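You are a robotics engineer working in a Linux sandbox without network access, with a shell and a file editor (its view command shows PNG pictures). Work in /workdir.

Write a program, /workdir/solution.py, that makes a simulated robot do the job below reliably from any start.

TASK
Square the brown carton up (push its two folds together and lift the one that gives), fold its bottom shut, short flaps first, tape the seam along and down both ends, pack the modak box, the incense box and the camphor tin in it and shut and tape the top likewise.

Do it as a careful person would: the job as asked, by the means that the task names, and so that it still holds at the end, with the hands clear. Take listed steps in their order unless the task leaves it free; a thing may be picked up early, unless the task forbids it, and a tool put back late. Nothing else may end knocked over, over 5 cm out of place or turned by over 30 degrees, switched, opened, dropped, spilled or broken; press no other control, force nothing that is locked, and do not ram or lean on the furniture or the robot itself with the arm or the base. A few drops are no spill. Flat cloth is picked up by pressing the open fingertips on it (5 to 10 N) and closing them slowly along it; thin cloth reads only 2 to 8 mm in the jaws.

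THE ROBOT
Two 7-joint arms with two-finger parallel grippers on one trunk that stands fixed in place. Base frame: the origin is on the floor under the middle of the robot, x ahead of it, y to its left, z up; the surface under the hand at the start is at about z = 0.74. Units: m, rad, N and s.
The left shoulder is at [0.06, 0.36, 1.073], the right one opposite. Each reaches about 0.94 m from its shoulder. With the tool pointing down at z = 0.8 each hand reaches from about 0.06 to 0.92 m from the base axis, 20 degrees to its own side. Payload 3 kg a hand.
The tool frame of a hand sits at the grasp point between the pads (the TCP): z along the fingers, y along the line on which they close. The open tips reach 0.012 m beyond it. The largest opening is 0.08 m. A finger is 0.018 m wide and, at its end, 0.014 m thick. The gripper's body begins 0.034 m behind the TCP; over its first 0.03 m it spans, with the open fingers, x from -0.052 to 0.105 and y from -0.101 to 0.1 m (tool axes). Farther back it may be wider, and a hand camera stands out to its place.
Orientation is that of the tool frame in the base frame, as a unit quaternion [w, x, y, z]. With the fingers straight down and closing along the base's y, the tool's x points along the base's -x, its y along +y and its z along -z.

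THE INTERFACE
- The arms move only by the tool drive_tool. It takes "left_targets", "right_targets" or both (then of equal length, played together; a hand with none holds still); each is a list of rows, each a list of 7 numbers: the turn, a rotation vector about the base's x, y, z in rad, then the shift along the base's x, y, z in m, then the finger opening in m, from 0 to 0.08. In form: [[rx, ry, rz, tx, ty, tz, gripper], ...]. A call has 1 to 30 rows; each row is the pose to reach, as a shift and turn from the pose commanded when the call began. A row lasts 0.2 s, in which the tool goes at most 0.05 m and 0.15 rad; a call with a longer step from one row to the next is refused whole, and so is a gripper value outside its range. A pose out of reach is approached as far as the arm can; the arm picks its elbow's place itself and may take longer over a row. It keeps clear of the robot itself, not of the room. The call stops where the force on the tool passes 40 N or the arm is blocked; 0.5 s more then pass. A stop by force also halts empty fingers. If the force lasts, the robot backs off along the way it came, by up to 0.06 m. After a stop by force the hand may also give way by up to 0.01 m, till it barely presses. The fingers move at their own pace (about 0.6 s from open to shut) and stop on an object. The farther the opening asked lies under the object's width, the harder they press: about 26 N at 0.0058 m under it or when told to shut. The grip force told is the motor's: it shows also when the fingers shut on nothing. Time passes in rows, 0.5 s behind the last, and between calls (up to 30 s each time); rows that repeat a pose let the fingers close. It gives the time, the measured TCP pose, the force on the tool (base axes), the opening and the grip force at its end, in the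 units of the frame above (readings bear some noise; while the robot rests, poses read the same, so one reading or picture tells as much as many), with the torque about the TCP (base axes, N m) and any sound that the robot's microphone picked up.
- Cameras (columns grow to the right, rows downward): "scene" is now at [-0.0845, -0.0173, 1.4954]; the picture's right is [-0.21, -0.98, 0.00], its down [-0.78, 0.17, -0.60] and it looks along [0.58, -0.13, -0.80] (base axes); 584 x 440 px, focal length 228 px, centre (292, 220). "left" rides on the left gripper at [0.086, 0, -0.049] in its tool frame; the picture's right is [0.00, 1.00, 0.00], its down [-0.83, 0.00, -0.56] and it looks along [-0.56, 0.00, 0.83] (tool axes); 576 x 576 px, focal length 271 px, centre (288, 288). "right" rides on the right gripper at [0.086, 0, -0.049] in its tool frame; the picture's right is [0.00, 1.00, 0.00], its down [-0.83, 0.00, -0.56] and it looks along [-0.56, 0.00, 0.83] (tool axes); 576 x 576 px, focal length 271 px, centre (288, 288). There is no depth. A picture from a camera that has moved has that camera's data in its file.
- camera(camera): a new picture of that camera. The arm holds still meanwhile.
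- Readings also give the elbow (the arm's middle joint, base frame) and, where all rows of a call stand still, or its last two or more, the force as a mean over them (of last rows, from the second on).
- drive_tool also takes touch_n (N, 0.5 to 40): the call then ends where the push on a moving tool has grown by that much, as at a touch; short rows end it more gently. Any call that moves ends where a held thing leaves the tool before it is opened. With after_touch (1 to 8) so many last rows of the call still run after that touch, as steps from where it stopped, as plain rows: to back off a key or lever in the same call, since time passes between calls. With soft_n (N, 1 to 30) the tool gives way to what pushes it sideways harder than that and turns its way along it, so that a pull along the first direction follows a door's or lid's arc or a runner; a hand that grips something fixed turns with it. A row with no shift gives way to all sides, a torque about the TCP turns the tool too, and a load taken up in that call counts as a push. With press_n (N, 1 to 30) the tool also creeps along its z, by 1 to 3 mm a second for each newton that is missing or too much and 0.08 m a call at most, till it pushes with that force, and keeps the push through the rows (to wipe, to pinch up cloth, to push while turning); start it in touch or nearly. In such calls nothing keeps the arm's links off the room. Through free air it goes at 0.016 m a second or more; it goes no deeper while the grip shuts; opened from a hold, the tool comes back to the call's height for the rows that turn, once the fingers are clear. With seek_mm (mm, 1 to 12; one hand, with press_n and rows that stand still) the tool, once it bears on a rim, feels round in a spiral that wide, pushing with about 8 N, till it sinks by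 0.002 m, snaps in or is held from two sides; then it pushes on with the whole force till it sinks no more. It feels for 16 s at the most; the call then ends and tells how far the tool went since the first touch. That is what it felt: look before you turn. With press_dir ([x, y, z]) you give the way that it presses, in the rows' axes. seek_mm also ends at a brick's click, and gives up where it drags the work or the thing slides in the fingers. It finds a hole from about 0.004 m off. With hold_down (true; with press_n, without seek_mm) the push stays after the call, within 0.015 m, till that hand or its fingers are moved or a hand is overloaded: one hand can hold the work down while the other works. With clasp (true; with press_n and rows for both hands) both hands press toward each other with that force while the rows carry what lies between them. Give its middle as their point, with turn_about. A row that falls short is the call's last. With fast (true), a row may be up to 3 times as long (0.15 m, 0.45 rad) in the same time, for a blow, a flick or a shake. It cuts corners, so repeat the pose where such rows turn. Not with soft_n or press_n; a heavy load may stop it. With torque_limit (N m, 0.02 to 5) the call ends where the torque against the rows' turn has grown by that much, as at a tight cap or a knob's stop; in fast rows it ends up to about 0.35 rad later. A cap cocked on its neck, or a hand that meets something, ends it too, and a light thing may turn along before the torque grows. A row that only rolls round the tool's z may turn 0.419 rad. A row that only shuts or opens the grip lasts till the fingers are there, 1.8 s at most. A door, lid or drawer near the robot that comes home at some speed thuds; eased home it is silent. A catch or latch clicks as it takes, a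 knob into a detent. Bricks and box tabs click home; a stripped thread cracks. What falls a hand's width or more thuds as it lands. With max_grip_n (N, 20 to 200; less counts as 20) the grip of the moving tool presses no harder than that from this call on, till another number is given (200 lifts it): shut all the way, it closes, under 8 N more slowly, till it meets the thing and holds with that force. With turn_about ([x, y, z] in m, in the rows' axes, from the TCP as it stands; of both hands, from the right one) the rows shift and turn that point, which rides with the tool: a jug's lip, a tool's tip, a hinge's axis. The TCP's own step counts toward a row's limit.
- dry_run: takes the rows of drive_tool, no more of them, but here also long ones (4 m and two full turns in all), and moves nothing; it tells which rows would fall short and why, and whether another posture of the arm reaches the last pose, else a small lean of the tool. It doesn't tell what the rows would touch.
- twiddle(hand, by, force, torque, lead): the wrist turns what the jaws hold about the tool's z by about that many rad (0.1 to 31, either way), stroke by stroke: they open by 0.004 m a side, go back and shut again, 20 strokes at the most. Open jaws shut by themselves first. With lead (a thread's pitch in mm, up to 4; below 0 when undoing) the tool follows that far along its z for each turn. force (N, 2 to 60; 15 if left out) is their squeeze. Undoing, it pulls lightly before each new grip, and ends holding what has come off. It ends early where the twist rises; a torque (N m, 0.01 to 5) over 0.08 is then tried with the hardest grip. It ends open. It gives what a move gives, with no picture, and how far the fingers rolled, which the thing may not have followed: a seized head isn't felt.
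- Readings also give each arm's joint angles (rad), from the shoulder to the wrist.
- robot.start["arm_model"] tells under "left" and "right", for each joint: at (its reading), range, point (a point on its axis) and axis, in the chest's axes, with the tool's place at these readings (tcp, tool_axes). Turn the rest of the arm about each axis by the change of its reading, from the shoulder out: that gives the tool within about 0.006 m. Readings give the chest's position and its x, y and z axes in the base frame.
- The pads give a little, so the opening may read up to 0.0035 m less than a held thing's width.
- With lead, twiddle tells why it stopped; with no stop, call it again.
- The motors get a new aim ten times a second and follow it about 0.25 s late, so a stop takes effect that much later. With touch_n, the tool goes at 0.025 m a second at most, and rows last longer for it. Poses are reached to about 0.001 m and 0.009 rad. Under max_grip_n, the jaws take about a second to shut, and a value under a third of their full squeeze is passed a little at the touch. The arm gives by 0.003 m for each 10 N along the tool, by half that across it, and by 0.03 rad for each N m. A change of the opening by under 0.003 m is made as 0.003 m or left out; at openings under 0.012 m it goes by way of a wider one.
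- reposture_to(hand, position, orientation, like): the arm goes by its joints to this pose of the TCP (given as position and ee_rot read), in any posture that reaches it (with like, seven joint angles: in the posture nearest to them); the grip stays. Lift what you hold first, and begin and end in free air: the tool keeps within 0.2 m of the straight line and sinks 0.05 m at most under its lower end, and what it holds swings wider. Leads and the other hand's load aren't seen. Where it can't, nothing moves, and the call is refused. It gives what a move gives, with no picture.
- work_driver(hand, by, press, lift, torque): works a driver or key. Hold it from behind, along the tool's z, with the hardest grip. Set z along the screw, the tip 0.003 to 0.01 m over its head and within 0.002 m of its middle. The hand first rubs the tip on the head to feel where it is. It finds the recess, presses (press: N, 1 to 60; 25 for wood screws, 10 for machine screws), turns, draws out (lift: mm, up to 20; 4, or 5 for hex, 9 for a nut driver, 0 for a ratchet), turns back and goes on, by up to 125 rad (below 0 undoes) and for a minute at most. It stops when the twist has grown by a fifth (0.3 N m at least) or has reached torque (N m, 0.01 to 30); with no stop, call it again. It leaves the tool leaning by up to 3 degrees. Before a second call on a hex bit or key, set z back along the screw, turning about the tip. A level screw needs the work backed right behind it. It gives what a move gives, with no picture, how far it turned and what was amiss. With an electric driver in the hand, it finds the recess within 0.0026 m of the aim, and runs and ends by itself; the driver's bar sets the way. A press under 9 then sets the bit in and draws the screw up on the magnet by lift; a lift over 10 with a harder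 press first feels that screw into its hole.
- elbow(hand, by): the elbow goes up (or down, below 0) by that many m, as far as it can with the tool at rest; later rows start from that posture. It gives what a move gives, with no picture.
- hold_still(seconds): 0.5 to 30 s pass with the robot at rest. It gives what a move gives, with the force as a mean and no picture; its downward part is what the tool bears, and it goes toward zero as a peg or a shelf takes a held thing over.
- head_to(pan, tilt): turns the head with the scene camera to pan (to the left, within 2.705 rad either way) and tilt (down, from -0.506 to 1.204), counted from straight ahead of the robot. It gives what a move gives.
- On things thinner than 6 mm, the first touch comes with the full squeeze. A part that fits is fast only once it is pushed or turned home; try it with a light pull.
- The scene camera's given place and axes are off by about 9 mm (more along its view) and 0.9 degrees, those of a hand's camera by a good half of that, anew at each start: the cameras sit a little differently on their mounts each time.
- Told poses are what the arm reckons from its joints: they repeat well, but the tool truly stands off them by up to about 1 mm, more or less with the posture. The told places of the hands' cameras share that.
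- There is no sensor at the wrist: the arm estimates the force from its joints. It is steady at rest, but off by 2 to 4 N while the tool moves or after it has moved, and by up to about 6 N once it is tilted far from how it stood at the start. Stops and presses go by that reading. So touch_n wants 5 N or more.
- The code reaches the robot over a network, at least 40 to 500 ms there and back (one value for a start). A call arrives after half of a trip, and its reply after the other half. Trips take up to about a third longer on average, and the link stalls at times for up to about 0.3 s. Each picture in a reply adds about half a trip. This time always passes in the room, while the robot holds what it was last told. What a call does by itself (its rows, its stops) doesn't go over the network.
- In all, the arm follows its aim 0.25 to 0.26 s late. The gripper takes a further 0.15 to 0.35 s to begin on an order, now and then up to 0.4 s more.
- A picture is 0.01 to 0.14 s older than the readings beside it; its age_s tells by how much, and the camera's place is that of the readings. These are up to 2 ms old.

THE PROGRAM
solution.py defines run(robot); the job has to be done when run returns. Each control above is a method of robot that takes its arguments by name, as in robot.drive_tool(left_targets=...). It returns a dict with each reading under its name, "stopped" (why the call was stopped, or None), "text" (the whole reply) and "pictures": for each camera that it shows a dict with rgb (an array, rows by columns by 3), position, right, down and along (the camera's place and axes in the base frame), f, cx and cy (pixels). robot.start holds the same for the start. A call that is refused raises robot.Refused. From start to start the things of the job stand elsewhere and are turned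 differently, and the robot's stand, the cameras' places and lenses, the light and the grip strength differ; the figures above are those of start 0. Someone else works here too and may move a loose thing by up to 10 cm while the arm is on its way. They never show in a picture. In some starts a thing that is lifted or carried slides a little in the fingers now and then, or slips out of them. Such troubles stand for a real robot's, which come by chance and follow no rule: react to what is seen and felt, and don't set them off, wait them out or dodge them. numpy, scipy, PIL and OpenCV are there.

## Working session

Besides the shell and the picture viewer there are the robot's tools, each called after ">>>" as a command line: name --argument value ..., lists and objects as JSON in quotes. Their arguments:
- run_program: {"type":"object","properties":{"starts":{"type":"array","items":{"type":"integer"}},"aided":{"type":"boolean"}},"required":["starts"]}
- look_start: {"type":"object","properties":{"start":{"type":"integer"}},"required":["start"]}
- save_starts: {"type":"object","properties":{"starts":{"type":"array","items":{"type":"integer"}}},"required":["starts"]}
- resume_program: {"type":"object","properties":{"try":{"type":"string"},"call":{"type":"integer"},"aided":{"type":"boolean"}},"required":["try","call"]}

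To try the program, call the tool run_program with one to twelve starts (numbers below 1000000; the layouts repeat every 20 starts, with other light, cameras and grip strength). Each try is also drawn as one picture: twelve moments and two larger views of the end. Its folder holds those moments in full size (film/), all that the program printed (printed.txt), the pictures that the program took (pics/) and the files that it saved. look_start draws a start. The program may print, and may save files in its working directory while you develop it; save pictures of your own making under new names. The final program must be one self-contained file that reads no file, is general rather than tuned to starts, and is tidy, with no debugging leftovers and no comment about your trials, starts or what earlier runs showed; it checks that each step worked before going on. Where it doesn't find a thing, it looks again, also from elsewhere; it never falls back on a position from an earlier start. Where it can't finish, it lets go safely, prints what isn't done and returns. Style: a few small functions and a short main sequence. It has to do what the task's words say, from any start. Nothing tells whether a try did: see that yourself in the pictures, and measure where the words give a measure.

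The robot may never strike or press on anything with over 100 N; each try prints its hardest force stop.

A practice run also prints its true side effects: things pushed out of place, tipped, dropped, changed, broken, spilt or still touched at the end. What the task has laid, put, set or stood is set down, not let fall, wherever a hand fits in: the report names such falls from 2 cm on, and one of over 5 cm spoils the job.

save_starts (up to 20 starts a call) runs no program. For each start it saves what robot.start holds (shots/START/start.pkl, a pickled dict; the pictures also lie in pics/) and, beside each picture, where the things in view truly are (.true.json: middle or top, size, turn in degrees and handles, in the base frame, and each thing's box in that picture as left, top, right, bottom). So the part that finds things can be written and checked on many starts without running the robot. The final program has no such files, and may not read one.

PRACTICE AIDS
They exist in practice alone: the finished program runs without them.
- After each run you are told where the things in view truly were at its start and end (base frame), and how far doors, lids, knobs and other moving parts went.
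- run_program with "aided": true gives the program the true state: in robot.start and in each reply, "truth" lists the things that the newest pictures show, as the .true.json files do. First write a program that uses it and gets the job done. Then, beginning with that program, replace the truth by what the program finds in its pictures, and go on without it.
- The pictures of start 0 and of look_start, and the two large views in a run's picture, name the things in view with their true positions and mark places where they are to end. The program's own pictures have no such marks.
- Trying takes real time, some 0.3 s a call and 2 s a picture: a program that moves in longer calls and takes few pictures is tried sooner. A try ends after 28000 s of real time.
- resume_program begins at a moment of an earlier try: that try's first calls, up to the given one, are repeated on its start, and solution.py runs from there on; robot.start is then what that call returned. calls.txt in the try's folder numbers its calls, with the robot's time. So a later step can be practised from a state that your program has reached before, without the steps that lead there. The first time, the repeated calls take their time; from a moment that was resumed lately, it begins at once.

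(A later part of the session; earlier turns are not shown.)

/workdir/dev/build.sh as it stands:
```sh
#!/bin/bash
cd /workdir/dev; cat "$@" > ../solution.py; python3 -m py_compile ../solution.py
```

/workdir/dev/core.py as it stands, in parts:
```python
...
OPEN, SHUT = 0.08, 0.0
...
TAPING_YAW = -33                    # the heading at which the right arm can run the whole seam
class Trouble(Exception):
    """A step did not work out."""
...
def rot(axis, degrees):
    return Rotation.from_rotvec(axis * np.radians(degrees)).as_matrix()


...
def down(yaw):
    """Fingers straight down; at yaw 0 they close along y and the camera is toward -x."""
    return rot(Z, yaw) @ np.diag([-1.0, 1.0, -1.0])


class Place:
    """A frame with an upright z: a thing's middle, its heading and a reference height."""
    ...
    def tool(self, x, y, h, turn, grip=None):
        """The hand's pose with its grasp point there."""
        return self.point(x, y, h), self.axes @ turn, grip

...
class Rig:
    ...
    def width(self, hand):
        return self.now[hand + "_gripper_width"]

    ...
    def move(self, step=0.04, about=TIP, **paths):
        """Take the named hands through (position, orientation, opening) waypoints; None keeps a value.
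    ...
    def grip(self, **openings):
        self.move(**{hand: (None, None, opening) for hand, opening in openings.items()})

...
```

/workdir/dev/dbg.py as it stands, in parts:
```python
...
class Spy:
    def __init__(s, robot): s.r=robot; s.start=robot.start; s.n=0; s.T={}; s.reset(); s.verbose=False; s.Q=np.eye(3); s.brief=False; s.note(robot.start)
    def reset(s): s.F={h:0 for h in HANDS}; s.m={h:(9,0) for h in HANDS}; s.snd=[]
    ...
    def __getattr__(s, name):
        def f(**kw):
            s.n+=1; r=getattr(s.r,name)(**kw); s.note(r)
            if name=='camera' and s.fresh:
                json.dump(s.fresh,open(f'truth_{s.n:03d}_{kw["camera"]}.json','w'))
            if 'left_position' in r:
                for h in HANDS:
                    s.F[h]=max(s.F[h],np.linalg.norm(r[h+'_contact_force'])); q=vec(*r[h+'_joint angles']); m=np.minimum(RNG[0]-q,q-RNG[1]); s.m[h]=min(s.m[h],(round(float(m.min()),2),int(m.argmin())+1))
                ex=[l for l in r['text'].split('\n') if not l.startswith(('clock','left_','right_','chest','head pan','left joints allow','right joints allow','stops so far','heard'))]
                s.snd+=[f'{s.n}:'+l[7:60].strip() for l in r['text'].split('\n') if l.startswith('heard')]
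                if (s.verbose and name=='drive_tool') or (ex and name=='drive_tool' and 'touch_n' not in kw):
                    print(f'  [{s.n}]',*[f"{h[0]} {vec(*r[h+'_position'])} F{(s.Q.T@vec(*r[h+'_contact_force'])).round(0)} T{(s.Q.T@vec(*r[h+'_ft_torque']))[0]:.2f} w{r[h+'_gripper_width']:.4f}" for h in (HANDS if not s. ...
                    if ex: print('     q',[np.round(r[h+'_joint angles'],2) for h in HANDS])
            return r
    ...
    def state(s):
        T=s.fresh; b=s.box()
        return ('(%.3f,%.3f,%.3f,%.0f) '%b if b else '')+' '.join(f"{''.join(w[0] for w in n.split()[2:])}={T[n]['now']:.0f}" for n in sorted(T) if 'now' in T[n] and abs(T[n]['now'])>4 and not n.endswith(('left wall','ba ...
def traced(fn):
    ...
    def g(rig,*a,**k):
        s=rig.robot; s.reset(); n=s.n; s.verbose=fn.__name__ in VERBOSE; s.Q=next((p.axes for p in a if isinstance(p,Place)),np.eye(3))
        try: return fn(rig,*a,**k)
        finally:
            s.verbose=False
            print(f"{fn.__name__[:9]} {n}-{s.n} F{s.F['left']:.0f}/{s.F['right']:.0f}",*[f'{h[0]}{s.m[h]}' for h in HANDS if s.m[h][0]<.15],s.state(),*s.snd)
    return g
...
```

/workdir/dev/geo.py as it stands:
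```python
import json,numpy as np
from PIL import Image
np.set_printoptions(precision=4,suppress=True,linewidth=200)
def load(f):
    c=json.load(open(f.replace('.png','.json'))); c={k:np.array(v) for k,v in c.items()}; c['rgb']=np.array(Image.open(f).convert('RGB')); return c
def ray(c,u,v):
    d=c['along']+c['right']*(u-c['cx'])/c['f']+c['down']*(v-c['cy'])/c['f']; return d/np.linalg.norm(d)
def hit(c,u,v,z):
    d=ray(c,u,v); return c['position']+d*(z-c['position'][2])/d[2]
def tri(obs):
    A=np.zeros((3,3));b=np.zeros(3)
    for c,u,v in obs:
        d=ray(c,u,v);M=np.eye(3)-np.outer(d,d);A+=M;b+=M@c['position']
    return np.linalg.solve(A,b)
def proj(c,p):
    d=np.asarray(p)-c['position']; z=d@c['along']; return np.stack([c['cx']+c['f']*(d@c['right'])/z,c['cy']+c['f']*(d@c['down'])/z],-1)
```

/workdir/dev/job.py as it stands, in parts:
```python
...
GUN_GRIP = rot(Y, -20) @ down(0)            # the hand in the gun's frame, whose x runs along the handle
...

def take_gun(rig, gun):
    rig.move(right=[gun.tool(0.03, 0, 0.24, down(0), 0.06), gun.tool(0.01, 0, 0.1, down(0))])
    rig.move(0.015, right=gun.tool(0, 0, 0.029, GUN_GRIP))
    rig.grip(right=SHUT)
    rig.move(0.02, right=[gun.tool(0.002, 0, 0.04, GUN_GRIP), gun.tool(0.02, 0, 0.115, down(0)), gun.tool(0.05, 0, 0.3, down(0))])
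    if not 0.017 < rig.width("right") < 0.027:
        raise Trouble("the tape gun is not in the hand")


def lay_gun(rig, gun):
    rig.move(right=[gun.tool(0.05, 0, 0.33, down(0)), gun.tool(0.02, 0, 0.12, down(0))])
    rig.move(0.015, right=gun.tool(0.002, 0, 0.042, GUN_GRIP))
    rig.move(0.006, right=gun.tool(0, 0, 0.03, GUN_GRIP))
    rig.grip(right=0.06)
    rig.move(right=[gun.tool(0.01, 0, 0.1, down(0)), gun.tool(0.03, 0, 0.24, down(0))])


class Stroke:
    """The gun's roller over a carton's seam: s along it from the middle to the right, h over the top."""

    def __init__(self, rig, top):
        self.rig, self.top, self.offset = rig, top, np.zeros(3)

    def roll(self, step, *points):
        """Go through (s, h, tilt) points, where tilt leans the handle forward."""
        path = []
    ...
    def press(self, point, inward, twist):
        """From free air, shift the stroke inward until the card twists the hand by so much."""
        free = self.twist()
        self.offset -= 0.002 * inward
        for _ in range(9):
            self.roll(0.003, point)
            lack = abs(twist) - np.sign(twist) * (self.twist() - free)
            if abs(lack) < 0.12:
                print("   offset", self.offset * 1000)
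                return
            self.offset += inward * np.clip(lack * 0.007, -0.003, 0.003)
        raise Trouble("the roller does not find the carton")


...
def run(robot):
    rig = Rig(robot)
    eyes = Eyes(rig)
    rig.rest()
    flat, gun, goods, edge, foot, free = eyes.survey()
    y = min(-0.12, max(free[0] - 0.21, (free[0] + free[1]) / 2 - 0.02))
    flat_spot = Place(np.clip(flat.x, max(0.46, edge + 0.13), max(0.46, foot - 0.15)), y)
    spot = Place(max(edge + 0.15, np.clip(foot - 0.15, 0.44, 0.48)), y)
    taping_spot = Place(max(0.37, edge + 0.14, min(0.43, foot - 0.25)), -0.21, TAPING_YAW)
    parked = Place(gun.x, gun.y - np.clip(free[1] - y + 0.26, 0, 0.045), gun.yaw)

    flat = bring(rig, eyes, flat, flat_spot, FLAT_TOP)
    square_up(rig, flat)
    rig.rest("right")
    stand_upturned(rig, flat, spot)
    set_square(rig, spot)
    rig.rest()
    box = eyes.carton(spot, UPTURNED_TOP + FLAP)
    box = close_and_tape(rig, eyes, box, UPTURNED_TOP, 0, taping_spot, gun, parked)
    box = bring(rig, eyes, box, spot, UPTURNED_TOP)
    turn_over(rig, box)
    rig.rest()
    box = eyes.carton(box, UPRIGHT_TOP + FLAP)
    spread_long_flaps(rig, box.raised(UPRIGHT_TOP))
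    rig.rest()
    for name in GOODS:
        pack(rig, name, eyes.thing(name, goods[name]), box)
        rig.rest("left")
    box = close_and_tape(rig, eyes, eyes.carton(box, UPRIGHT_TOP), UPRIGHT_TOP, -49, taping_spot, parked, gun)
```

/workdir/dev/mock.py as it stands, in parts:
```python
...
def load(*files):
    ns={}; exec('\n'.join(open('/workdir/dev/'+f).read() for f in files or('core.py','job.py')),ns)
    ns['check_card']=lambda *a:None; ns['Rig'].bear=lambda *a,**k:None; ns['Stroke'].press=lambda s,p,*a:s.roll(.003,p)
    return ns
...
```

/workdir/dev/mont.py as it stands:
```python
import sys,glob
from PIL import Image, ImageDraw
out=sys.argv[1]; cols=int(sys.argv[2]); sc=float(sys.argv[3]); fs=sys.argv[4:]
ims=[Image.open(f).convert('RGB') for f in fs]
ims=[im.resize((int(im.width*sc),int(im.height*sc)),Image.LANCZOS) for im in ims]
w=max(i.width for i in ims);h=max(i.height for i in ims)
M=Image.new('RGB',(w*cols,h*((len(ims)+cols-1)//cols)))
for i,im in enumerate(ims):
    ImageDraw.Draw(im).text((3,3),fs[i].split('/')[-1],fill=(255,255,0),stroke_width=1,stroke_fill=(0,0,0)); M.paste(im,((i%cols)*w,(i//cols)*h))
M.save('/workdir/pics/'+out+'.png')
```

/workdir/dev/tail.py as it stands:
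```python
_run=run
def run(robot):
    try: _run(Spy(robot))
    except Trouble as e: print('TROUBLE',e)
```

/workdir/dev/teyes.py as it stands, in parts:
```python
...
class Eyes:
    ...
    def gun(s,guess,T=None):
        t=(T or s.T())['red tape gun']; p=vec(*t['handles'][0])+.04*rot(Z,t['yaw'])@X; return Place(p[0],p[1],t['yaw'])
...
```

```bash
cd /workdir/dev; python3 - <<'E'
s=open('job.py').read()
a=s.index('def take_gun'); b=s.index('class Stroke')
s=s[:a]+'''def take_gun(rig, gun):
    rig.move(right=[gun.tool(0.03, 0, 0.24, down(0), 0.06), gun.tool(0, 0, 0.08, rot(Y, -8) @ down(0))])
    rig.move(0.015, right=gun.tool(0, 0, 0.029, GUN_GRIP))
    rig.grip(right=SHUT)
    rig.move(0.02, right=[gun.tool(0.01, 0, 0.045, GUN_GRIP), gun.tool(0.07, 0, 0.12, GUN_GRIP), gun.tool(0.07, 0, 0.3, down(0))])
    if not 0.017 < rig.width("right") < 0.027:
        raise Trouble("the tape gun is not in the hand")


def lay_gun(rig, gun):
    rig.move(right=[gun.tool(0.07, 0, 0.33, down(0)), gun.tool(0.07, 0, 0.12, GUN_GRIP), gun.tool(0.01, 0, 0.045, GUN_GRIP)])
    rig.move(0.006, right=gun.tool(0, 0, 0.03, GUN_GRIP))
    rig.grip(right=0.06)
    rig.move(right=[gun.tool(0, 0, 0.08, rot(Y, -8) @ down(0)), gun.tool(0.03, 0, 0.24, down(0))])


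'''+s[b:]
s=s.replace("Place(max(0.37, edge + 0.14, min(0.43, foot - 0.25)), -0.21, TAPING_YAW)","Place(max(0.38, edge + 0.1, min(0.42, foot - 0.25)), np.clip(y, -0.2, -0.17), TAPING_YAW)")
s=s.replace('''                print("   offset", self.offset * 1000)\n''','')
open('job.py','w').write(s)
s=open('tail.py').read()
s='''_run=run
def run(robot):
    spy=Spy(robot); print('grip',robot.start['right_grasp_force'])
    try: _run(spy)
    except Trouble as e:
        print('TROUBLE',e)
        for c in('scene','left','right'): spy.camera(camera=c)
'''
open('tail.py','w').write(s)
s=open('dbg.py').read()
s=s.replace('''s.snd+=[f'{s.n}:'+l[7:60].strip() for l in r['text'].split('\\n') if l.startswith('heard')]''','''s.snd+=[f'{s.n}:'+l[7:90].strip().replace('rip, ','r').replace('rip','r') for l in r['text'].split('\\n') if l.startswith('heard')]
                s.G=max(getattr(s,'G',0),r['right_grasp_force'])''')
s=s.replace('''s.state(),*s.snd)''','''s.state(),*s.snd,*([f'G{s.G:.0f}'] if fn.__name__=='take_gun' else []))''')
open('dbg.py','w').write(s)
E
./build.sh core.py job.py dbg.py teyes.py tail.py
```

```text
(no output)
```

>>> run_program --starts '[12,10,0]' --aided true

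```text
start 12: the program crashed; ended at 1 s after 1 calls; force stops 0; side effects: none; picture: runs/058_start12/film.png
truly, at the start (base frame, m): brown carton middle [0.562, -0.044, 0.742], turned -96.0 degrees; modak box middle [0.482, 0.169, 0.76], turned -89.0 degrees; brown carton inside top [0.52, -0.039, 0.813], turned -96.0 degrees; incense box middle [0.558, 0.148, 0.755], turned -79.0 degrees; camphor tin middle [0.688, 0.173, 0.757], turned -123.0 degrees; brown carton back top flap middle [0.631, -0.191, 0.751], turned to 0.0 degrees (shut 90.0, open 0.0); brown carton back wall middle [0.548, -0.183, 0.751], turned to 178.0 degrees (shut 90.0, open 0.0); red tape gun middle [0.556, -0.453, 0.769], turned 19.0 degrees; brown carton back bottom flap middle [0.465, -0.174, 0.751], turned to 0.0 degrees (shut 90.0, open 0.0); carton leaflet middle [0.858, -0.105, 0.873], turned -100.0 degrees; brown carton front top flap middle [0.646, -0.052, 0.742], turned to 0.0 degrees (shut 90.0, open 0.0); brown carton left top flap middle [0.645, -0.022, 0.748], turned to 0.0 degrees (shut 90.0, open 0.0); brown carton left wall middle [0.565, -0.014, 0.748], turned to 2.0 degrees (shut 90.0, open 0.0); brown carton left bottom flap middle [0.486, -0.006, 0.748], turned to 0.0 degrees (shut 90.0, open 0.0); brown carton front bottom flap middle [0.479, -0.035, 0.742], turned to 0.0 degrees (shut 90.0, open 0.0)
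truly, at the end (base frame, m): brown carton middle [0.562, -0.044, 0.742], turned -96.0 degrees; modak box middle [0.482, 0.169, 0.76], turned -89.0 degrees; brown carton inside top [0.52, -0.039, 0.813], turned -96.0 degrees; incense box middle [0.558, 0.148, 0.755], turned -79.0 degrees; camphor tin middle [0.688, 0.173, 0.757], turned -123.0 degrees; brown carton back top flap middle [0.631, -0.191, 0.751], turned to 0.0 degrees (shut 90.0, open 0.0); brown carton back wall middle [0.548, -0.183, 0.751], turned to 178.0 degrees (shut 90.0, open 0.0); red tape gun middle [0.556, -0.453, 0.769], turned 19.0 degrees; brown carton back bottom flap middle [0.465, -0.174, 0.751], turned to 0.0 degrees (shut 90.0, open 0.0); carton leaflet middle [0.858, -0.105, 0.873], turned -100.0 degrees; brown carton front top flap middle [0.646, -0.052, 0.742], turned to 0.0 degrees (shut 90.0, open 0.0); brown carton left top flap middle [0.645, -0.022, 0.748], turned to 0.0 degrees (shut 90.0, open 0.0); brown carton left wall middle [0.565, -0.014, 0.748], turned to 2.0 degrees (shut 90.0, open 0.0); brown carton front bottom flap middle [0.479, -0.035, 0.742], turned to 0.0 degrees (shut 90.0, open 0.0); brown carton left bottom flap middle [0.486, -0.006, 0.748], turned to 0.0 degrees (shut 90.0, open 0.0)
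truly, parts that move: brown carton back top flap turns from 90 (shut) to 0 (open) degrees: 0 at the start, 0 to 0 on the way, 0 at the end; brown carton back wall turns from 90 (shut) to 0 (open) degrees: 178 at the start, 178 to 178 on the way, 178 at the end; brown carton back bottom flap turns from 90 (shut) to 0 (open) degrees: 0 at the start, 0 to 0 on the way, 0 at the end; brown carton front top flap turns from 90 (shut) to 0 (open) degrees: 0 at the start, 0 to 0 on the way, 0 at the end; brown carton left top flap turns from 90 (shut) to 0 (open) degrees: 0 at the start, 0 to 0 on the way, 0 at the end; brown carton left wall turns from 90 (shut) to 0 (open) degrees: 2 at the start, 2 to 2 on the way, 2 at the end; brown carton left bottom flap turns from 90 (shut) to 0 (open) degrees: 0 at the start, 0 to 0 on the way, 0 at the end; brown carton front bottom flap turns from 90 (shut) to 0 (open) degrees: 0 at the start, 0 to 0 on the way, 0 at the end
grip 0.2
Traceback (most recent call last):
  File "solution.py", line 610, in run
    try: _run(spy)
         ~~~~^^^^^
  File "solution.py", line 491, in run
    rig.rest()
    ~~~~~~~~^^
  File "solution.py", line 156, in rest
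    self.lift(**{hand: Z * max(0, TABLE + CLEAR + 0.02 - self.aim[hand][0][2]) for hand in hands})
    ~~~~~~~~~^^^^^^^^^^^^^^^^^^^^^^^^^^^^^^^^^^^^^^^^^^^^^^^^^^^^^^^^^^^^^^^^^^^^^^^^^^^^^^^^^^^^^
  File "solution.py", line 151, in lift
    self.move(step, **{hand: (self.aim[hand][0] + shift, None, None) for hand, shift in shifts.items()})
    ~~~~~~~~~^^^^^^^^^^^^^^^^^^^^^^^^^^^^^^^^^^^^^^^^^^^^^^^^^^^^^^^^^^^^^^^^^^^^^^^^^^^^^^^^^^^^^^^^^^^
  File "solution.py", line 133, in move
    self.now = self.robot.drive_tool(**order)
               ~~~~~~~~~~~~~~~~~~~~~^^^^^^^^^
  File "solution.py", line 537, in f
    s.G=max(getattr(s,'G',0),r['right_grasp_force'])
        ~~~^^^^^^^^^^^^^^^^^^^^^^^^^^^^^^^^^^^^^^^^^
TypeError: '>' not supported between instances of 'float' and 'function'

start 10: the program crashed; ended at 1 s after 1 calls; force stops 0; side effects: none; picture: runs/058_start10/film.png
truly, at the start (base frame, m): brown carton middle [0.417, -0.114, 0.742], turned -69.0 degrees; modak box middle [0.319, 0.129, 0.76], turned -103.0 degrees; brown carton inside top [0.378, -0.129, 0.813], turned -69.0 degrees; incense box middle [0.431, 0.085, 0.755], turned -93.0 degrees; camphor tin middle [0.551, 0.123, 0.757], turned -62.0 degrees; brown carton back top flap middle [0.546, -0.214, 0.751], turned to 0.0 degrees (shut 90.0, open 0.0); brown carton back wall middle [0.468, -0.245, 0.751], turned to 178.0 degrees (shut 90.0, open 0.0); brown carton back bottom flap middle [0.39, -0.275, 0.751], turned to 0.0 degrees (shut 90.0, open 0.0); carton leaflet middle [0.753, -0.173, 0.873], turned -101.0 degrees; red tape gun middle [0.423, -0.498, 0.769], turned 2.0 degrees; brown carton front top flap middle [0.495, -0.084, 0.742], turned to 0.0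 degrees (shut 90.0, open 0.0); brown carton left top flap middle [0.481, -0.057, 0.748], turned to 0.0 degrees (shut 90.0, open 0.0); brown carton left wall middle [0.406, -0.086, 0.748], turned to 2.0 degrees (shut 90.0, open 0.0); brown carton front bottom flap middle [0.339, -0.145, 0.742], turned to 0.0 degrees (shut 90.0, open 0.0); brown carton left bottom flap middle [0.332, -0.115, 0.748], turned to 0.0 degrees (shut 90.0, open 0.0)
truly, at the end (base frame, m): brown carton middle [0.417, -0.114, 0.742], turned -69.0 degrees; modak box middle [0.319, 0.129, 0.76], turned -103.0 degrees; brown carton inside top [0.378, -0.129, 0.813], turned -69.0 degrees; incense box middle [0.431, 0.085, 0.755], turned -93.0 degrees; camphor tin middle [0.551, 0.123, 0.757], turned -62.0 degrees; brown carton back top flap middle [0.546, -0.214, 0.751], turned to 0.0 degrees (shut 90.0, open 0.0); brown carton back wall middle [0.468, -0.245, 0.751], turned to 178.0 degrees (shut 90.0, open 0.0); carton leaflet middle [0.753, -0.173, 0.873], turned -101.0 degrees; brown carton back bottom flap middle [0.39, -0.275, 0.751], turned to 0.0 degrees (shut 90.0, open 0.0); red tape gun middle [0.423, -0.498, 0.769], turned 2.0 degrees; brown carton front top flap middle [0.495, -0.084, 0.742], turned to 0.0 degrees (shut 90.0, open 0.0); brown carton left top flap middle [0.481, -0.057, 0.748], turned to 0.0 degrees (shut 90.0, open 0.0); brown carton left wall middle [0.406, -0.086, 0.748], turned to 2.0 degrees (shut 90.0, open 0.0); brown carton front bottom flap middle [0.339, -0.145, 0.742], turned to 0.0 degrees (shut 90.0, open 0.0); brown carton left bottom flap middle [0.332, -0.115, 0.748], turned to 0.0 degrees (shut 90.0, open 0.0)
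truly, parts that move: brown carton back top flap turns from 90 (shut) to 0 (open) degrees: 0 at the start, 0 to 0 on the way, 0 at the end; brown carton back wall turns from 90 (shut) to 0 (open) degrees: 178 at the start, 178 to 178 on the way, 178 at the end; brown carton back bottom flap turns from 90 (shut) to 0 (open) degrees: 0 at the start, 0 to 0 on the way, 0 at the end; brown carton front top flap turns from 90 (shut) to 0 (open) degrees: 0 at the start, 0 to 0 on the way, 0 at the end; brown carton left top flap turns from 90 (shut) to 0 (open) degrees: 0 at the start, 0 to 0 on the way, 0 at the end; brown carton left wall turns from 90 (shut) to 0 (open) degrees: 2 at the start, 2 to 2 on the way, 2 at the end; brown carton front bottom flap turns from 90 (shut) to 0 (open) degrees: 0 at the start, 0 to 0 on the way, 0 at the end; brown carton left bottom flap turns from 90 (shut) to 0 (open) degrees: 0 at the start, 0 to 0 on the way, 0 at the end
grip 0.0
Traceback (most recent call last):
  File "solution.py", line 610, in run
    try: _run(spy)
         ~~~~^^^^^
  File "solution.py", line 491, in run
    rig.rest()
    ~~~~~~~~^^
  File "solution.py", line 156, in rest
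    self.lift(**{hand: Z * max(0, TABLE + CLEAR + 0.02 - self.aim[hand][0][2]) for hand in hands})
    ~~~~~~~~~^^^^^^^^^^^^^^^^^^^^^^^^^^^^^^^^^^^^^^^^^^^^^^^^^^^^^^^^^^^^^^^^^^^^^^^^^^^^^^^^^^^^^
  File "solution.py", line 151, in lift
    self.move(step, **{hand: (self.aim[hand][0] + shift, None, None) for hand, shift in shifts.items()})
    ~~~~~~~~~^^^^^^^^^^^^^^^^^^^^^^^^^^^^^^^^^^^^^^^^^^^^^^^^^^^^^^^^^^^^^^^^^^^^^^^^^^^^^^^^^^^^^^^^^^^
  File "solution.py", line 133, in move
    self.now = self.robot.drive_tool(**order)
               ~~~~~~~~~~~~~~~~~~~~~^^^^^^^^^
  File "solution.py", line 537, in f
    s.G=max(getattr(s,'G',0),r['right_grasp_force'])
        ~~~^^^^^^^^^^^^^^^^^^^^^^^^^^^^^^^^^^^^^^^^^
TypeError: '>' not supported between instances of 'float' and 'function'

start 0: the program crashed; ended at 1 s after 1 calls; force stops 0; side effects: none; picture: runs/058_start0/film.png
truly, at the start (base frame, m): brown carton middle [0.503, -0.228, 0.742], turned -122.0 degrees; modak box middle [0.385, 0.013, 0.76], turned -107.0 degrees; brown carton inside top [0.468, -0.206, 0.813], turned -122.0 degrees; incense box middle [0.523, -0.026, 0.755], turned -90.0 degrees; camphor tin middle [0.592, -0.018, 0.757], turned -87.0 degrees; brown carton back wall middle [0.428, -0.346, 0.751], turned to 178.0 degrees (shut 90.0, open 0.0); brown carton back bottom flap middle [0.357, -0.301, 0.751], turned to 0.0 degrees (shut 90.0, open 0.0); brown carton back top flap middle [0.499, -0.391, 0.751], turned to 0.0 degrees (shut 90.0, open 0.0); brown carton front bottom flap middle [0.432, -0.183, 0.742], turned to 0.0 degrees (shut 90.0, open 0.0); brown carton left wall middle [0.519, -0.203, 0.748], turned to 2.0 degrees (shut 90.0, open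 0.0); brown carton left bottom flap middle [0.452, -0.16, 0.748], turned to 0.0 degrees (shut 90.0, open 0.0); brown carton front top flap middle [0.574, -0.273, 0.742], turned to 0.0 degrees (shut 90.0, open 0.0); brown carton left top flap middle [0.587, -0.246, 0.748], turned to 0.0 degrees (shut 90.0, open 0.0); red tape gun middle [0.509, -0.581, 0.769], turned 19.0 degrees
truly, at the end (base frame, m): brown carton middle [0.503, -0.228, 0.742], turned -122.0 degrees; modak box middle [0.385, 0.013, 0.76], turned -107.0 degrees; brown carton inside top [0.468, -0.206, 0.813], turned -122.0 degrees; incense box middle [0.523, -0.026, 0.755], turned -90.0 degrees; camphor tin middle [0.592, -0.018, 0.757], turned -87.0 degrees; brown carton back wall middle [0.428, -0.346, 0.751], turned to 178.0 degrees (shut 90.0, open 0.0); brown carton back bottom flap middle [0.357, -0.301, 0.751], turned to 0.0 degrees (shut 90.0, open 0.0); brown carton back top flap middle [0.499, -0.391, 0.751], turned to 0.0 degrees (shut 90.0, open 0.0); brown carton front bottom flap middle [0.432, -0.183, 0.742], turned to 0.0 degrees (shut 90.0, open 0.0); brown carton left wall middle [0.519, -0.203, 0.748], turned to 2.0 degrees (shut 90.0, open 0.0); brown carton left bottom flap middle [0.452, -0.16, 0.748], turned to 0.0 degrees (shut 90.0, open 0.0); brown carton front top flap middle [0.574, -0.273, 0.742], turned to 0.0 degrees (shut 90.0, open 0.0); brown carton left top flap middle [0.587, -0.246, 0.748], turned to 0.0 degrees (shut 90.0, open 0.0); red tape gun middle [0.509, -0.581, 0.769], turned 19.0 degrees
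truly, parts that move: brown carton back wall turns from 90 (shut) to 0 (open) degrees: 178 at the start, 178 to 178 on the way, 178 at the end; brown carton back bottom flap turns from 90 (shut) to 0 (open) degrees: 0 at the start, 0 to 0 on the way, 0 at the end; brown carton back top flap turns from 90 (shut) to 0 (open) degrees: 0 at the start, 0 to 0 on the way, 0 at the end; brown carton front bottom flap turns from 90 (shut) to 0 (open) degrees: 0 at the start, 0 to 0 on the way, 0 at the end; brown carton left wall turns from 90 (shut) to 0 (open) degrees: 2 at the start, 2 to 2 on the way, 2 at the end; brown carton left bottom flap turns from 90 (shut) to 0 (open) degrees: 0 at the start, 0 to 0 on the way, 0 at the end; brown carton front top flap turns from 90 (shut) to 0 (open) degrees: 0 at the start, 0 to 0 on the way, 0 at the end; brown carton left top flap turns from 90 (shut) to 0 (open) degrees: 0 at the start, 0 to 0 on the way, 0 at the end
grip 0.0
Traceback (most recent call last):
  File "solution.py", line 610, in run
    try: _run(spy)
         ~~~~^^^^^
  File "solution.py", line 491, in run
    rig.rest()
    ~~~~~~~~^^
  File "solution.py", line 156, in rest
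    self.lift(**{hand: Z * max(0, TABLE + CLEAR + 0.02 - self.aim[hand][0][2]) for hand in hands})
    ~~~~~~~~~^^^^^^^^^^^^^^^^^^^^^^^^^^^^^^^^^^^^^^^^^^^^^^^^^^^^^^^^^^^^^^^^^^^^^^^^^^^^^^^^^^^^^
  File "solution.py", line 151, in lift
    self.move(step, **{hand: (self.aim[hand][0] + shift, None, None) for hand, shift in shifts.items()})
    ~~~~~~~~~^^^^^^^^^^^^^^^^^^^^^^^^^^^^^^^^^^^^^^^^^^^^^^^^^^^^^^^^^^^^^^^^^^^^^^^^^^^^^^^^^^^^^^^^^^^
  File "solution.py", line 133, in move
    self.now = self.robot.drive_tool(**order)
               ~~~~~~~~~~~~~~~~~~~~~^^^^^^^^^
  File "solution.py", line 537, in f
    s.G=max(getattr(s,'G',0),r['right_grasp_force'])
        ~~~^^^^^^^^^^^^^^^^^^^^^^^^^^^^^^^^^^^^^^^^^
TypeError: '>' not supported between instances of 'float' and 'function'
```

```bash
cd /workdir/dev; sed -i "s/s.G=max(getattr(s,'G',0),/s.G=max(s.G,/; s/s.brief=False; s.note/s.brief=False; s.G=0; s.note/" dbg.py; sed -i "s/; print('grip',robot.start\['right_grasp_force'\])//" tail.py; ./build.sh core.py job.py dbg.py teyes.py tail.py
```

```text
(no output)
```

>>> run_program --starts '[12]' --aided true

```text
start 12: the program crashed; ended at 7 s after 4 calls; force stops 0; side effects: none; picture: runs/059_start12/film.png
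truly, at the start (base frame, m): brown carton middle [0.562, -0.044, 0.742], turned -96.0 degrees; modak box middle [0.482, 0.169, 0.76], turned -89.0 degrees; brown carton inside top [0.52, -0.039, 0.813], turned -96.0 degrees; incense box middle [0.558, 0.148, 0.755], turned -79.0 degrees; camphor tin middle [0.688, 0.173, 0.757], turned -123.0 degrees; brown carton back top flap middle [0.631, -0.191, 0.751], turned to 0.0 degrees (shut 90.0, open 0.0); brown carton back wall middle [0.548, -0.183, 0.751], turned to 178.0 degrees (shut 90.0, open 0.0); red tape gun middle [0.556, -0.453, 0.769], turned 19.0 degrees; brown carton back bottom flap middle [0.465, -0.174, 0.751], turned to 0.0 degrees (shut 90.0, open 0.0); carton leaflet middle [0.858, -0.105, 0.873], turned -100.0 degrees; brown carton front top flap middle [0.646, -0.052, 0.742], turned to 0.0 degrees (shut 90.0, open 0.0); brown carton left top flap middle [0.645, -0.022, 0.748], turned to 0.0 degrees (shut 90.0, open 0.0); brown carton left wall middle [0.565, -0.014, 0.748], turned to 2.0 degrees (shut 90.0, open 0.0); brown carton left bottom flap middle [0.486, -0.006, 0.748], turned to 0.0 degrees (shut 90.0, open 0.0); brown carton front bottom flap middle [0.479, -0.035, 0.742], turned to 0.0 degrees (shut 90.0, open 0.0)
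truly, at the end (base frame, m): brown carton middle [0.562, -0.044, 0.742], turned -96.0 degrees; modak box middle [0.482, 0.169, 0.76], turned -89.0 degrees; brown carton inside top [0.52, -0.039, 0.813], turned -96.0 degrees; incense box middle [0.558, 0.148, 0.755], turned -79.0 degrees; camphor tin middle [0.688, 0.173, 0.757], turned -123.0 degrees; red tape gun middle [0.556, -0.453, 0.769], turned 19.0 degrees; brown carton left bottom flap middle [0.486, -0.006, 0.748], turned to 0.0 degrees (shut 90.0, open 0.0); brown carton front bottom flap middle [0.479, -0.035, 0.742], turned to 0.0 degrees (shut 90.0, open 0.0); brown carton left wall middle [0.565, -0.014, 0.748], turned to 2.0 degrees (shut 90.0, open 0.0)
truly, parts that move: brown carton back top flap turns from 90 (shut) to 0 (open) degrees: 0 at the start, 0 to 0 on the way, 0 at the end; brown carton back wall turns from 90 (shut) to 0 (open) degrees: 178 at the start, 178 to 178 on the way, 178 at the end; brown carton back bottom flap turns from 90 (shut) to 0 (open) degrees: 0 at the start, 0 to 0 on the way, 0 at the end; brown carton front top flap turns from 90 (shut) to 0 (open) degrees: 0 at the start, 0 to 0 on the way, 0 at the end; brown carton left top flap turns from 90 (shut) to 0 (open) degrees: 0 at the start, 0 to 0 on the way, 0 at the end; brown carton left wall turns from 90 (shut) to 0 (open) degrees: 2 at the start, 2 to 2 on the way, 2 at the end; brown carton left bottom flap turns from 90 (shut) to 0 (open) degrees: 0 at the start, 0 to 0 on the way, 0 at the end; brown carton front bottom flap turns from 90 (shut) to 0 (open) degrees: 0 at the start, 0 to 0 on the way, 0 at the end
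Traceback (most recent call last):
  File "solution.py", line 610, in run
    try: _run(spy)
         ~~~~^^^^^
  File "solution.py", line 492, in run
    flat, gun, goods, edge, foot, free = eyes.survey()
                                         ~~~~~~~~~~~^^
  File "solution.py", line 588, in survey
    T=s.T(); flat=s.carton(None,FLAT_TOP,T); gun=s.gun(None,T); goods={n:s.thing(n,None,T) for n in GOODS}
                  ~~~~~~~~^^^^^^^^^^^^^^^^^
  File "solution.py", line 596, in carton
    d=(W['left']-W['back'])*vec(1,1,0); d/=np.linalg.norm(d); c=W['left']-.1*d; return Place(c[0],c[1],np.degrees(np.arctan2(d[1],d[0]))-90)
                 ~^^^^^^^^
KeyError: 'back'
```

```bash
cd /workdir; ls shots | head -30 | tr '\n' ' '; ls shots/12 shots/12/pics runs/059_start12/pics; python3 dev/mont.py a 3 .75 runs/059_start12/pics/*scene.png shots/12/pics/*scene.png shots/0/pics/*scene.png shots/6/pics/*scene.png shots/9/pics/*scene.png shots/17/pics/*scene.png
```

```text
0 1 10 11 12 13 14 15 16 17 18 19 2 3 4 5 6 7 8 9 runs/059_start12/pics:
000_left.json
000_left.png
000_right.json
000_right.png
000_scene.json
000_scene.png
005_scene.json
005_scene.png

shots/12:
pics
start.pkl

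shots/12/pics:
000_left.json
000_left.png
000_left.true.json
000_right.json
000_right.png
000_right.true.json
000_scene.json
000_scene.png
000_scene.true.json
```

View /workdir/pics/a.png

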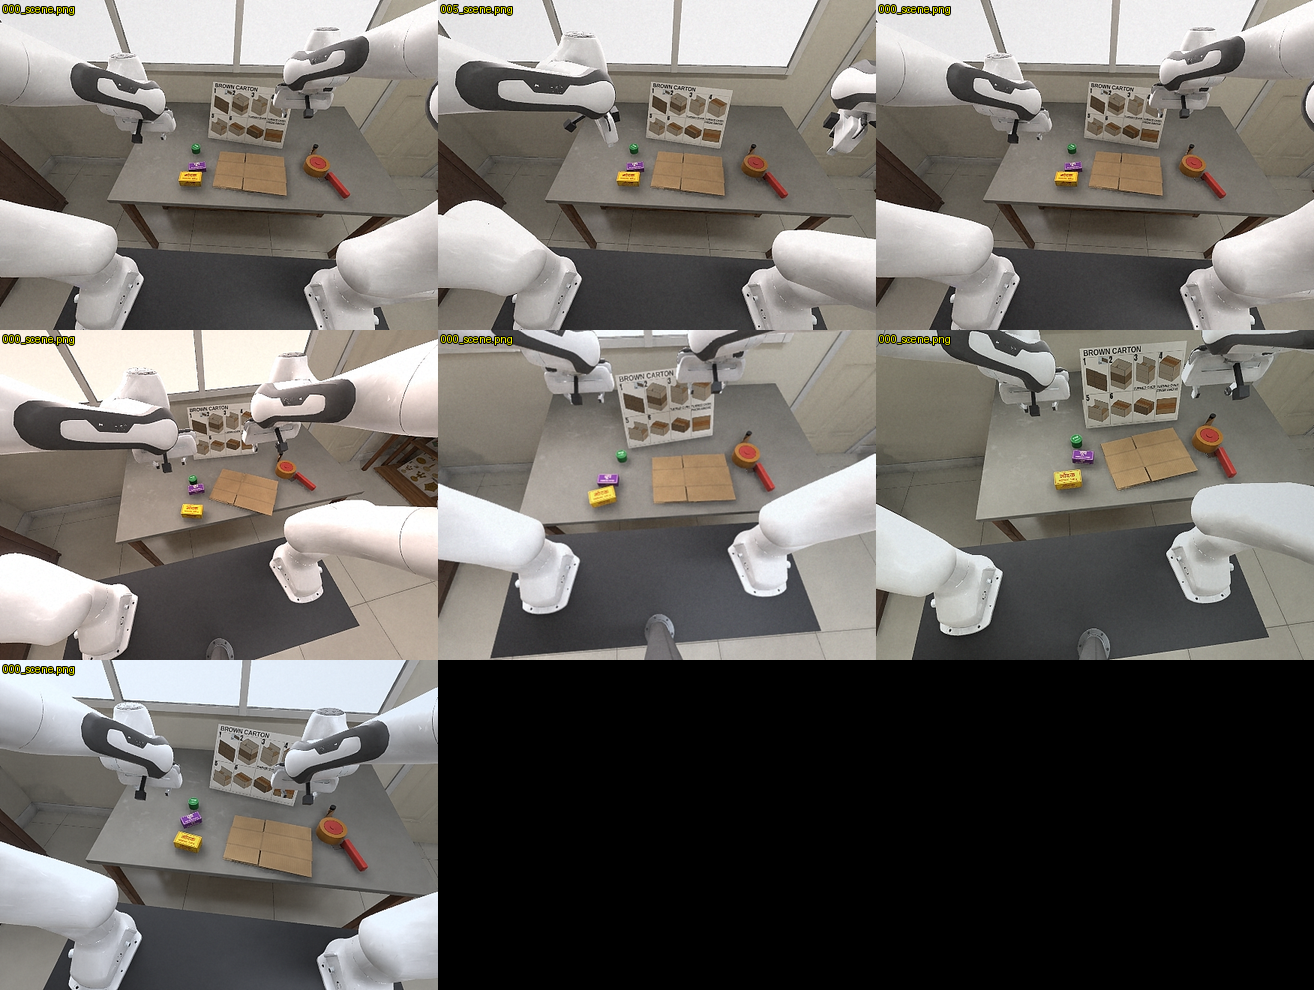

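```bash
cd /workdir; python3 - <<'E'
import json,pickle
T={}
for c in('scene','left','right'):
    d=json.load(open(f'shots/15/pics/000_{c}.true.json')); d=d['things'] if isinstance(d,dict) else d
    for t in d: T[t['name']]=t
for n,t in T.items(): print(n,{k:v for k,v in t.items() if k not in('name','box','shut','open')})
S=pickle.load(open('shots/15/start.pkl','rb')); print({k:(v if k!='rgb' else v.shape) for k,v in S['pictures']['left'].items()})
E
python3 dev/mont.py a 2 1 shots/15/pics/000_left.png shots/15/pics/000_right.png shots/3/pics/000_left.png shots/3/pics/000_right.png
```

```text
modak box {'centre': [0.37, 0.11, 0.76], 'size': [0.1, 0.055, 0.04], 'yaw': -90.0, 'tilt': 0, 'foot_top_z': [0.74, 0.78]}
brown carton inside {'top': [0.417, -0.13, 0.813], 'size': [0.188, 0.128], 'yaw': -90.0}
incense box {'centre': [0.47, 0.11, 0.755], 'size': [0.085, 0.045, 0.03], 'yaw': -90.0, 'tilt': 0, 'foot_top_z': [0.74, 0.77]}
camphor tin {'centre': [0.57, 0.11, 0.757], 'size': [0.049, 0.049, 0.035], 'yaw': -90.0, 'tilt': 0, 'foot_top_z': [0.74, 0.775]}
carton leaflet {'centre': [0.76, -0.18, 0.873], 'size': [0.42, 0.193, 0.265], 'yaw': -90.0, 'tilt': 0, 'foot_top_z': [0.74, 1.005]}
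brown carton back top flap {'centre': [0.543, -0.27, 0.751], 'handles': [[0.571, -0.27, 0.751]], 'moves': 'turns', 'axis': [0.0, 1.0, 0.0], 'pivot': [0.508, -0.27, 0.751], 'now': 0.0, 'shut_open': [90.0, 0.0]}
brown carton back wall {'centre': [0.46, -0.27, 0.751], 'moves': 'turns', 'axis': [-1.0, 0.0, 0.0], 'pivot': [0.46, -0.37, 0.749], 'now': 178.0, 'shut_open': [90.0, 0.0]}
brown carton front top flap {'centre': [0.543, -0.13, 0.742], 'handles': [[0.571, -0.13, 0.742]], 'moves': 'turns', 'axis': [0.0, -1.0, 0.0], 'pivot': [0.508, -0.13, 0.742], 'now': 0.0, 'shut_open': [90.0, 0.0]}
red tape gun {'centre': [0.47, -0.5, 0.769], 'size': [0.307, 0.125, 0.058], 'yaw': 10.0, 'tilt': 0, 'foot_top_z': [0.74, 0.798], 'handles': [[0.381, -0.533, 0.769]]}
brown carton left top flap {'centre': [0.539, -0.1, 0.748], 'handles': [[0.567, -0.1, 0.748]], 'moves': 'turns', 'axis': [0.0, 1.0, -0.03], 'pivot': [0.504, -0.1, 0.748], 'now': 0.0, 'shut_open': [90.0, 0.0]}
brown carton back bottom flap {'centre': [0.376, -0.27, 0.751], 'handles': [[0.349, -0.302, 0.751]], 'moves': 'turns', 'axis': [0.0, -1.0, 0.0], 'pivot': [0.411, -0.27, 0.751], 'now': 0.0, 'shut_open': [90.0, 0.0]}
brown carton left wall {'centre': [0.46, -0.1, 0.748], 'moves': 'turns', 'axis': [-1.0, 0.0, 0.0], 'pivot': [0.46, -0.17, 0.749], 'now': 2.0, 'shut_open': [90.0, 0.0]}
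brown carton front bottom flap {'centre': [0.376, -0.13, 0.742], 'handles': [[0.348, -0.098, 0.742]], 'moves': 'turns', 'axis': [0.0, 1.0, 0.0], 'pivot': [0.411, -0.13, 0.742], 'now': 0.0, 'shut_open': [90.0, 0.0]}
brown carton left bottom flap {'centre': [0.38, -0.1, 0.748], 'handles': [[0.352, -0.122, 0.749]], 'moves': 'turns', 'axis': [0.0, -1.0, 0.03], 'pivot': [0.415, -0.1, 0.748], 'now': 0.0, 'shut_open': [90.0, 0.0]}
{'position': array([0.5569, 0.2515, 1.054 ]), 'right': array([-1.5e-03,  1.0e+00, -1.0e-04]), 'down': array([0.8264, 0.0013, 0.5631]), 'along': array([ 5.631e-01,  8.000e-04, -8.264e-01]), 'f': 271.3, 'cx': 288.0, 'cy': 288.0, 'age_s': 0.041, 'rgb': (576, 576, 3)}
```

View /workdir/pics/a.png

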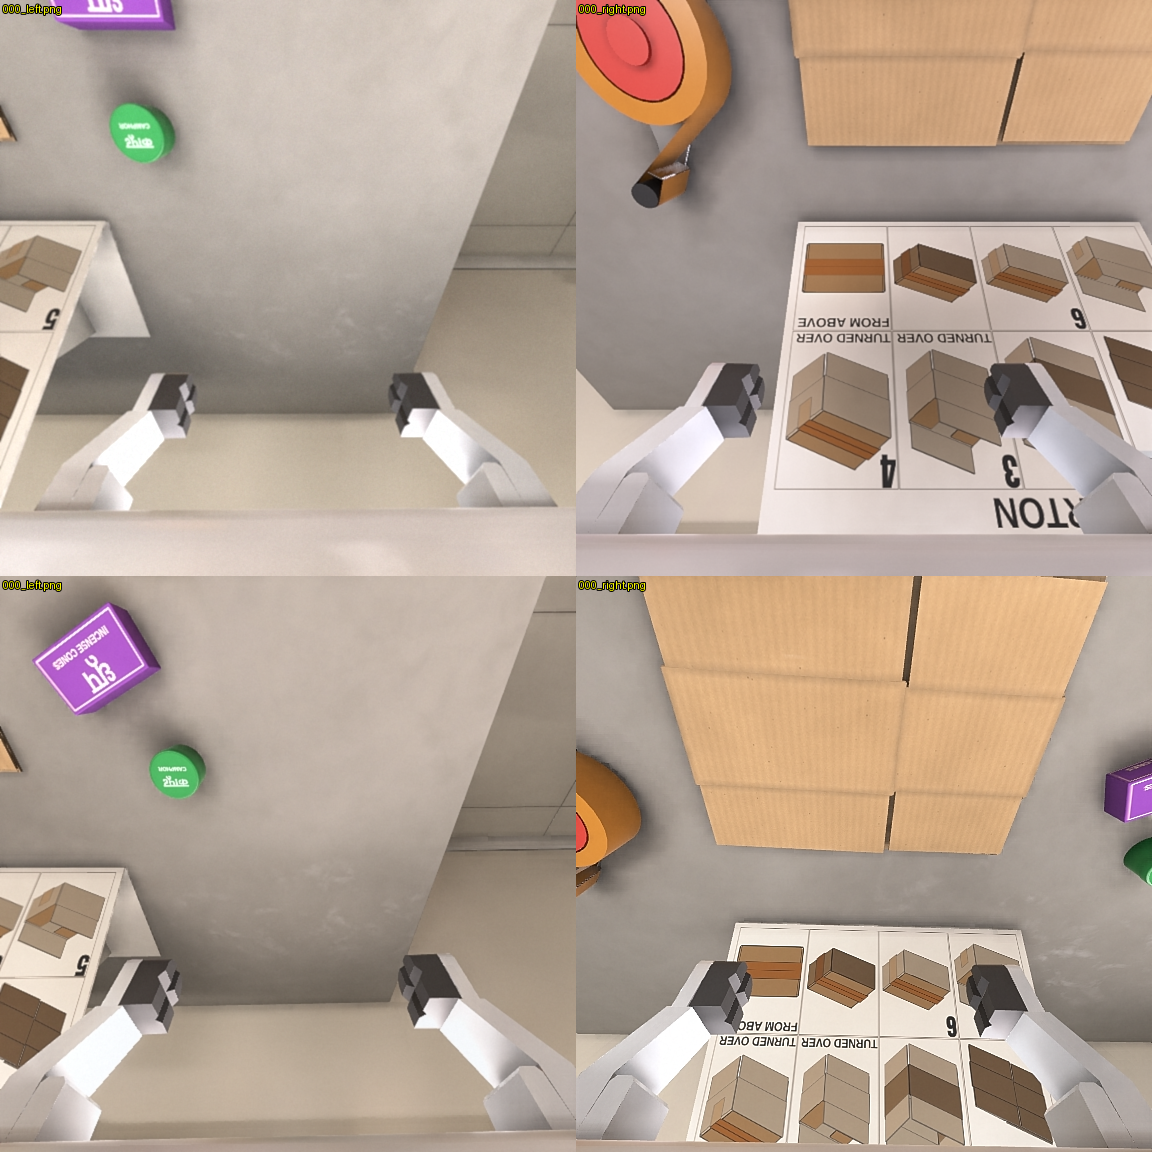

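```bash
cd /workdir/dev; cat > col.py <<'E'
import pickle,json,glob,cv2,numpy as np
from geo import proj
def hsv(rgb):
    im=cv2.GaussianBlur(rgb.astype(np.float32)+4,(0,0),.7); s=im[::4,::4].reshape(-1,3); g=s/s.mean(1,keepdims=True)
    k=(np.ptp(g,axis=1)<.25)&(s.max(1)<240)&(s.max(1)>50); w=np.median(g[k],0); return cv2.cvtColor(im/w/255,cv2.COLOR_RGB2HSV) if 0 else cv2.cvtColor((im/w/255).astype(np.float32),cv2.COLOR_RGB2HSV),w
out={}; W=[]
for k in range(20):
    S=pickle.load(open(f'../shots/{k}/start.pkl','rb'))
    for c,p in S['pictures'].items():
        H,w=hsv(p['rgb']); W.append(w); d=json.load(open(f'../shots/{k}/pics/000_{c}.true.json')); d=d['things'] if isinstance(d,dict) else d
        for t in d:
            n=t['name']; 
            if n in('modak box','incense box','camphor tin','red tape gun','brown carton left wall','carton leaflet'):
                l,tp,r,b=map(int,t['box']); R=H[max(tp,0):b,max(l,0):r].reshape(-1,3); R=R[(R[:,1]>.3)&(R[:,2]>.1)]
                if len(R)>60: out.setdefault((n,c=='scene'),[]).append(R[np.random.choice(len(R),300)])
        m=H[::3,::3].reshape(-1,3); out.setdefault(('all',c=='scene'),[]).append(m[np.random.choice(len(m),3000)])
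print('gain',np.min(W,0).round(2),np.max(W,0).round(2))
im=np.zeros((4*170,4*360,3),np.uint8)
for i,(key,v) in enumerate(sorted(out.items())):
    v=np.concatenate(v); h=np.histogram2d(v[:,1],(v[:,0]+60)%360,(160,360),((0,1),(0,360)))[0]; h=np.clip(np.log1p(h)*70,0,255).astype(np.uint8)[::-1]
    T=im[i//4*170:i//4*170+160,i%4*360:i%4*360+360]; T[:]=h[...,None]
    for x in range(0,360,30): T[::3,x]=(0,120,255) if x==60 else (0,90,0)
    for y in (32,64,96,128): T[y,::3]=(0,90,0)
    cv2.putText(T,f'{key[0][:20]} {key[1]}',(150,14),0,.4,(0,255,255))
cv2.imwrite('../pics/a.png',im)
E
python3 col.py
```

```text
Traceback (most recent call last):
  File "/workdir/dev/col.py", line 14, in <module>
    l,tp,r,b=map(int,t['box']); R=H[max(tp,0):b,max(l,0):r].reshape(-1,3); R=R[(R[:,1]>.3)&(R[:,2]>.1)]
                     ~^^^^^^^
KeyError: 'box'
```

View /workdir/pics/a.png

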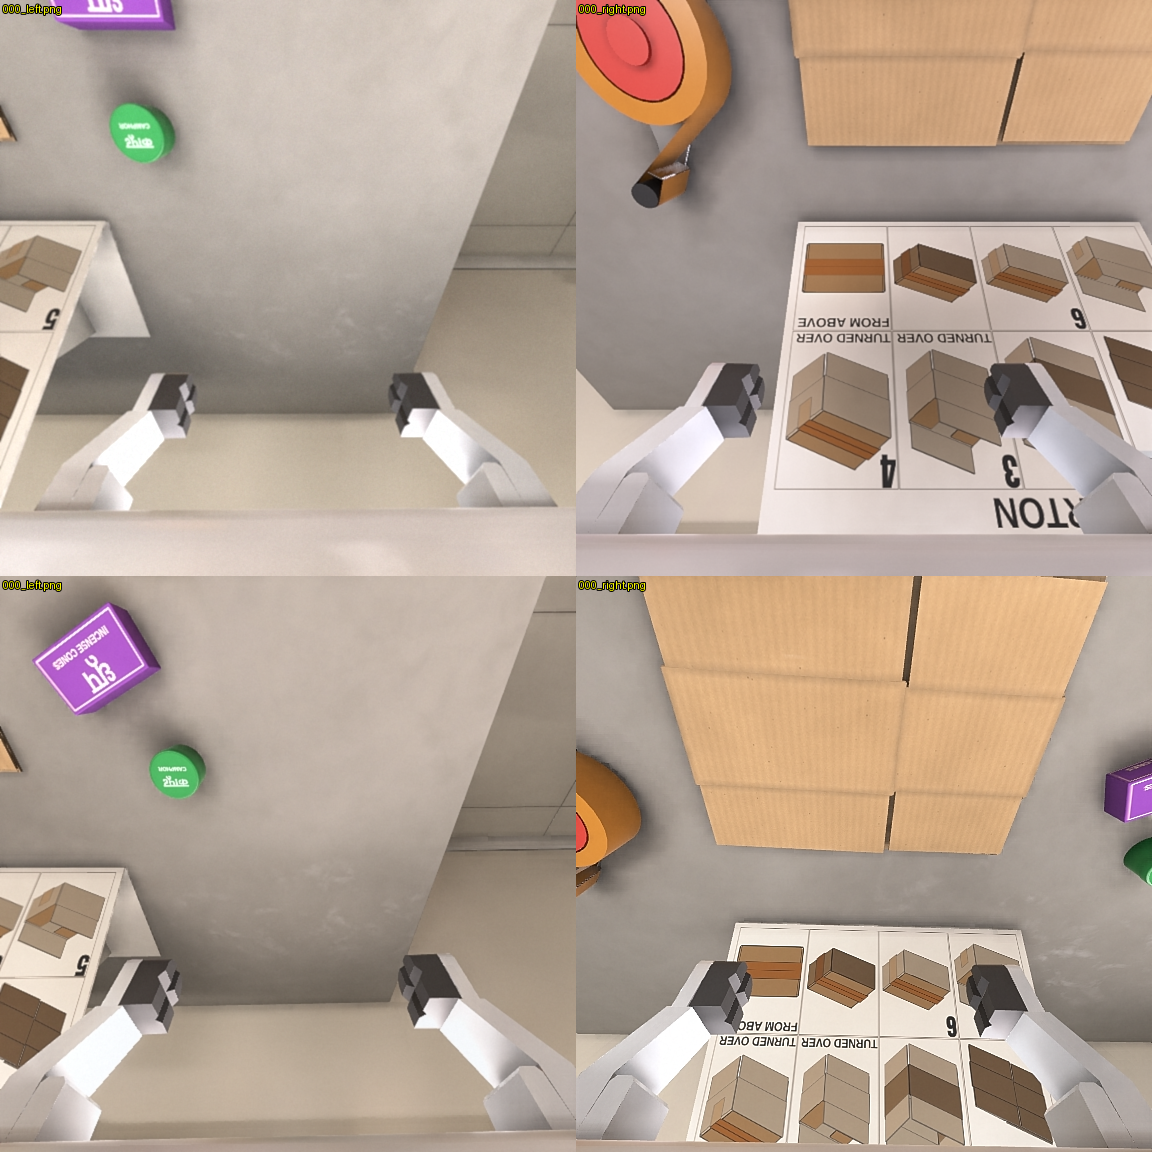

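```bash
cd /workdir/dev; python3 -c "
import json;d=json.load(open('../shots/15/pics/000_scene.true.json'));print(type(d), [ (k, str(v)[:200]) for k,v in d.items()] if isinstance(d,dict) else d[0])"
```

```text
<class 'dict'> [('time_s', '0.0'), ('things', "[{'name': 'modak box', 'centre': [0.37, 0.11, 0.76], 'size': [0.1, 0.055, 0.04], 'yaw': -90.0, 'tilt': 0, 'foot_top_z': [0.74, 0.78], 'box': [232, 228, 265, 251]}, {'name': 'brown carton inside', 'top")]
```

```bash
cd /workdir/dev; sed -i "s/'brown carton left wall','carton leaflet'):/'brown carton left wall','brown carton back wall','carton leaflet') and 'box' in t:/" col.py; python3 col.py
```

```text
gain [1.   0.98 0.89] [1.11 1.02 0.99]
```

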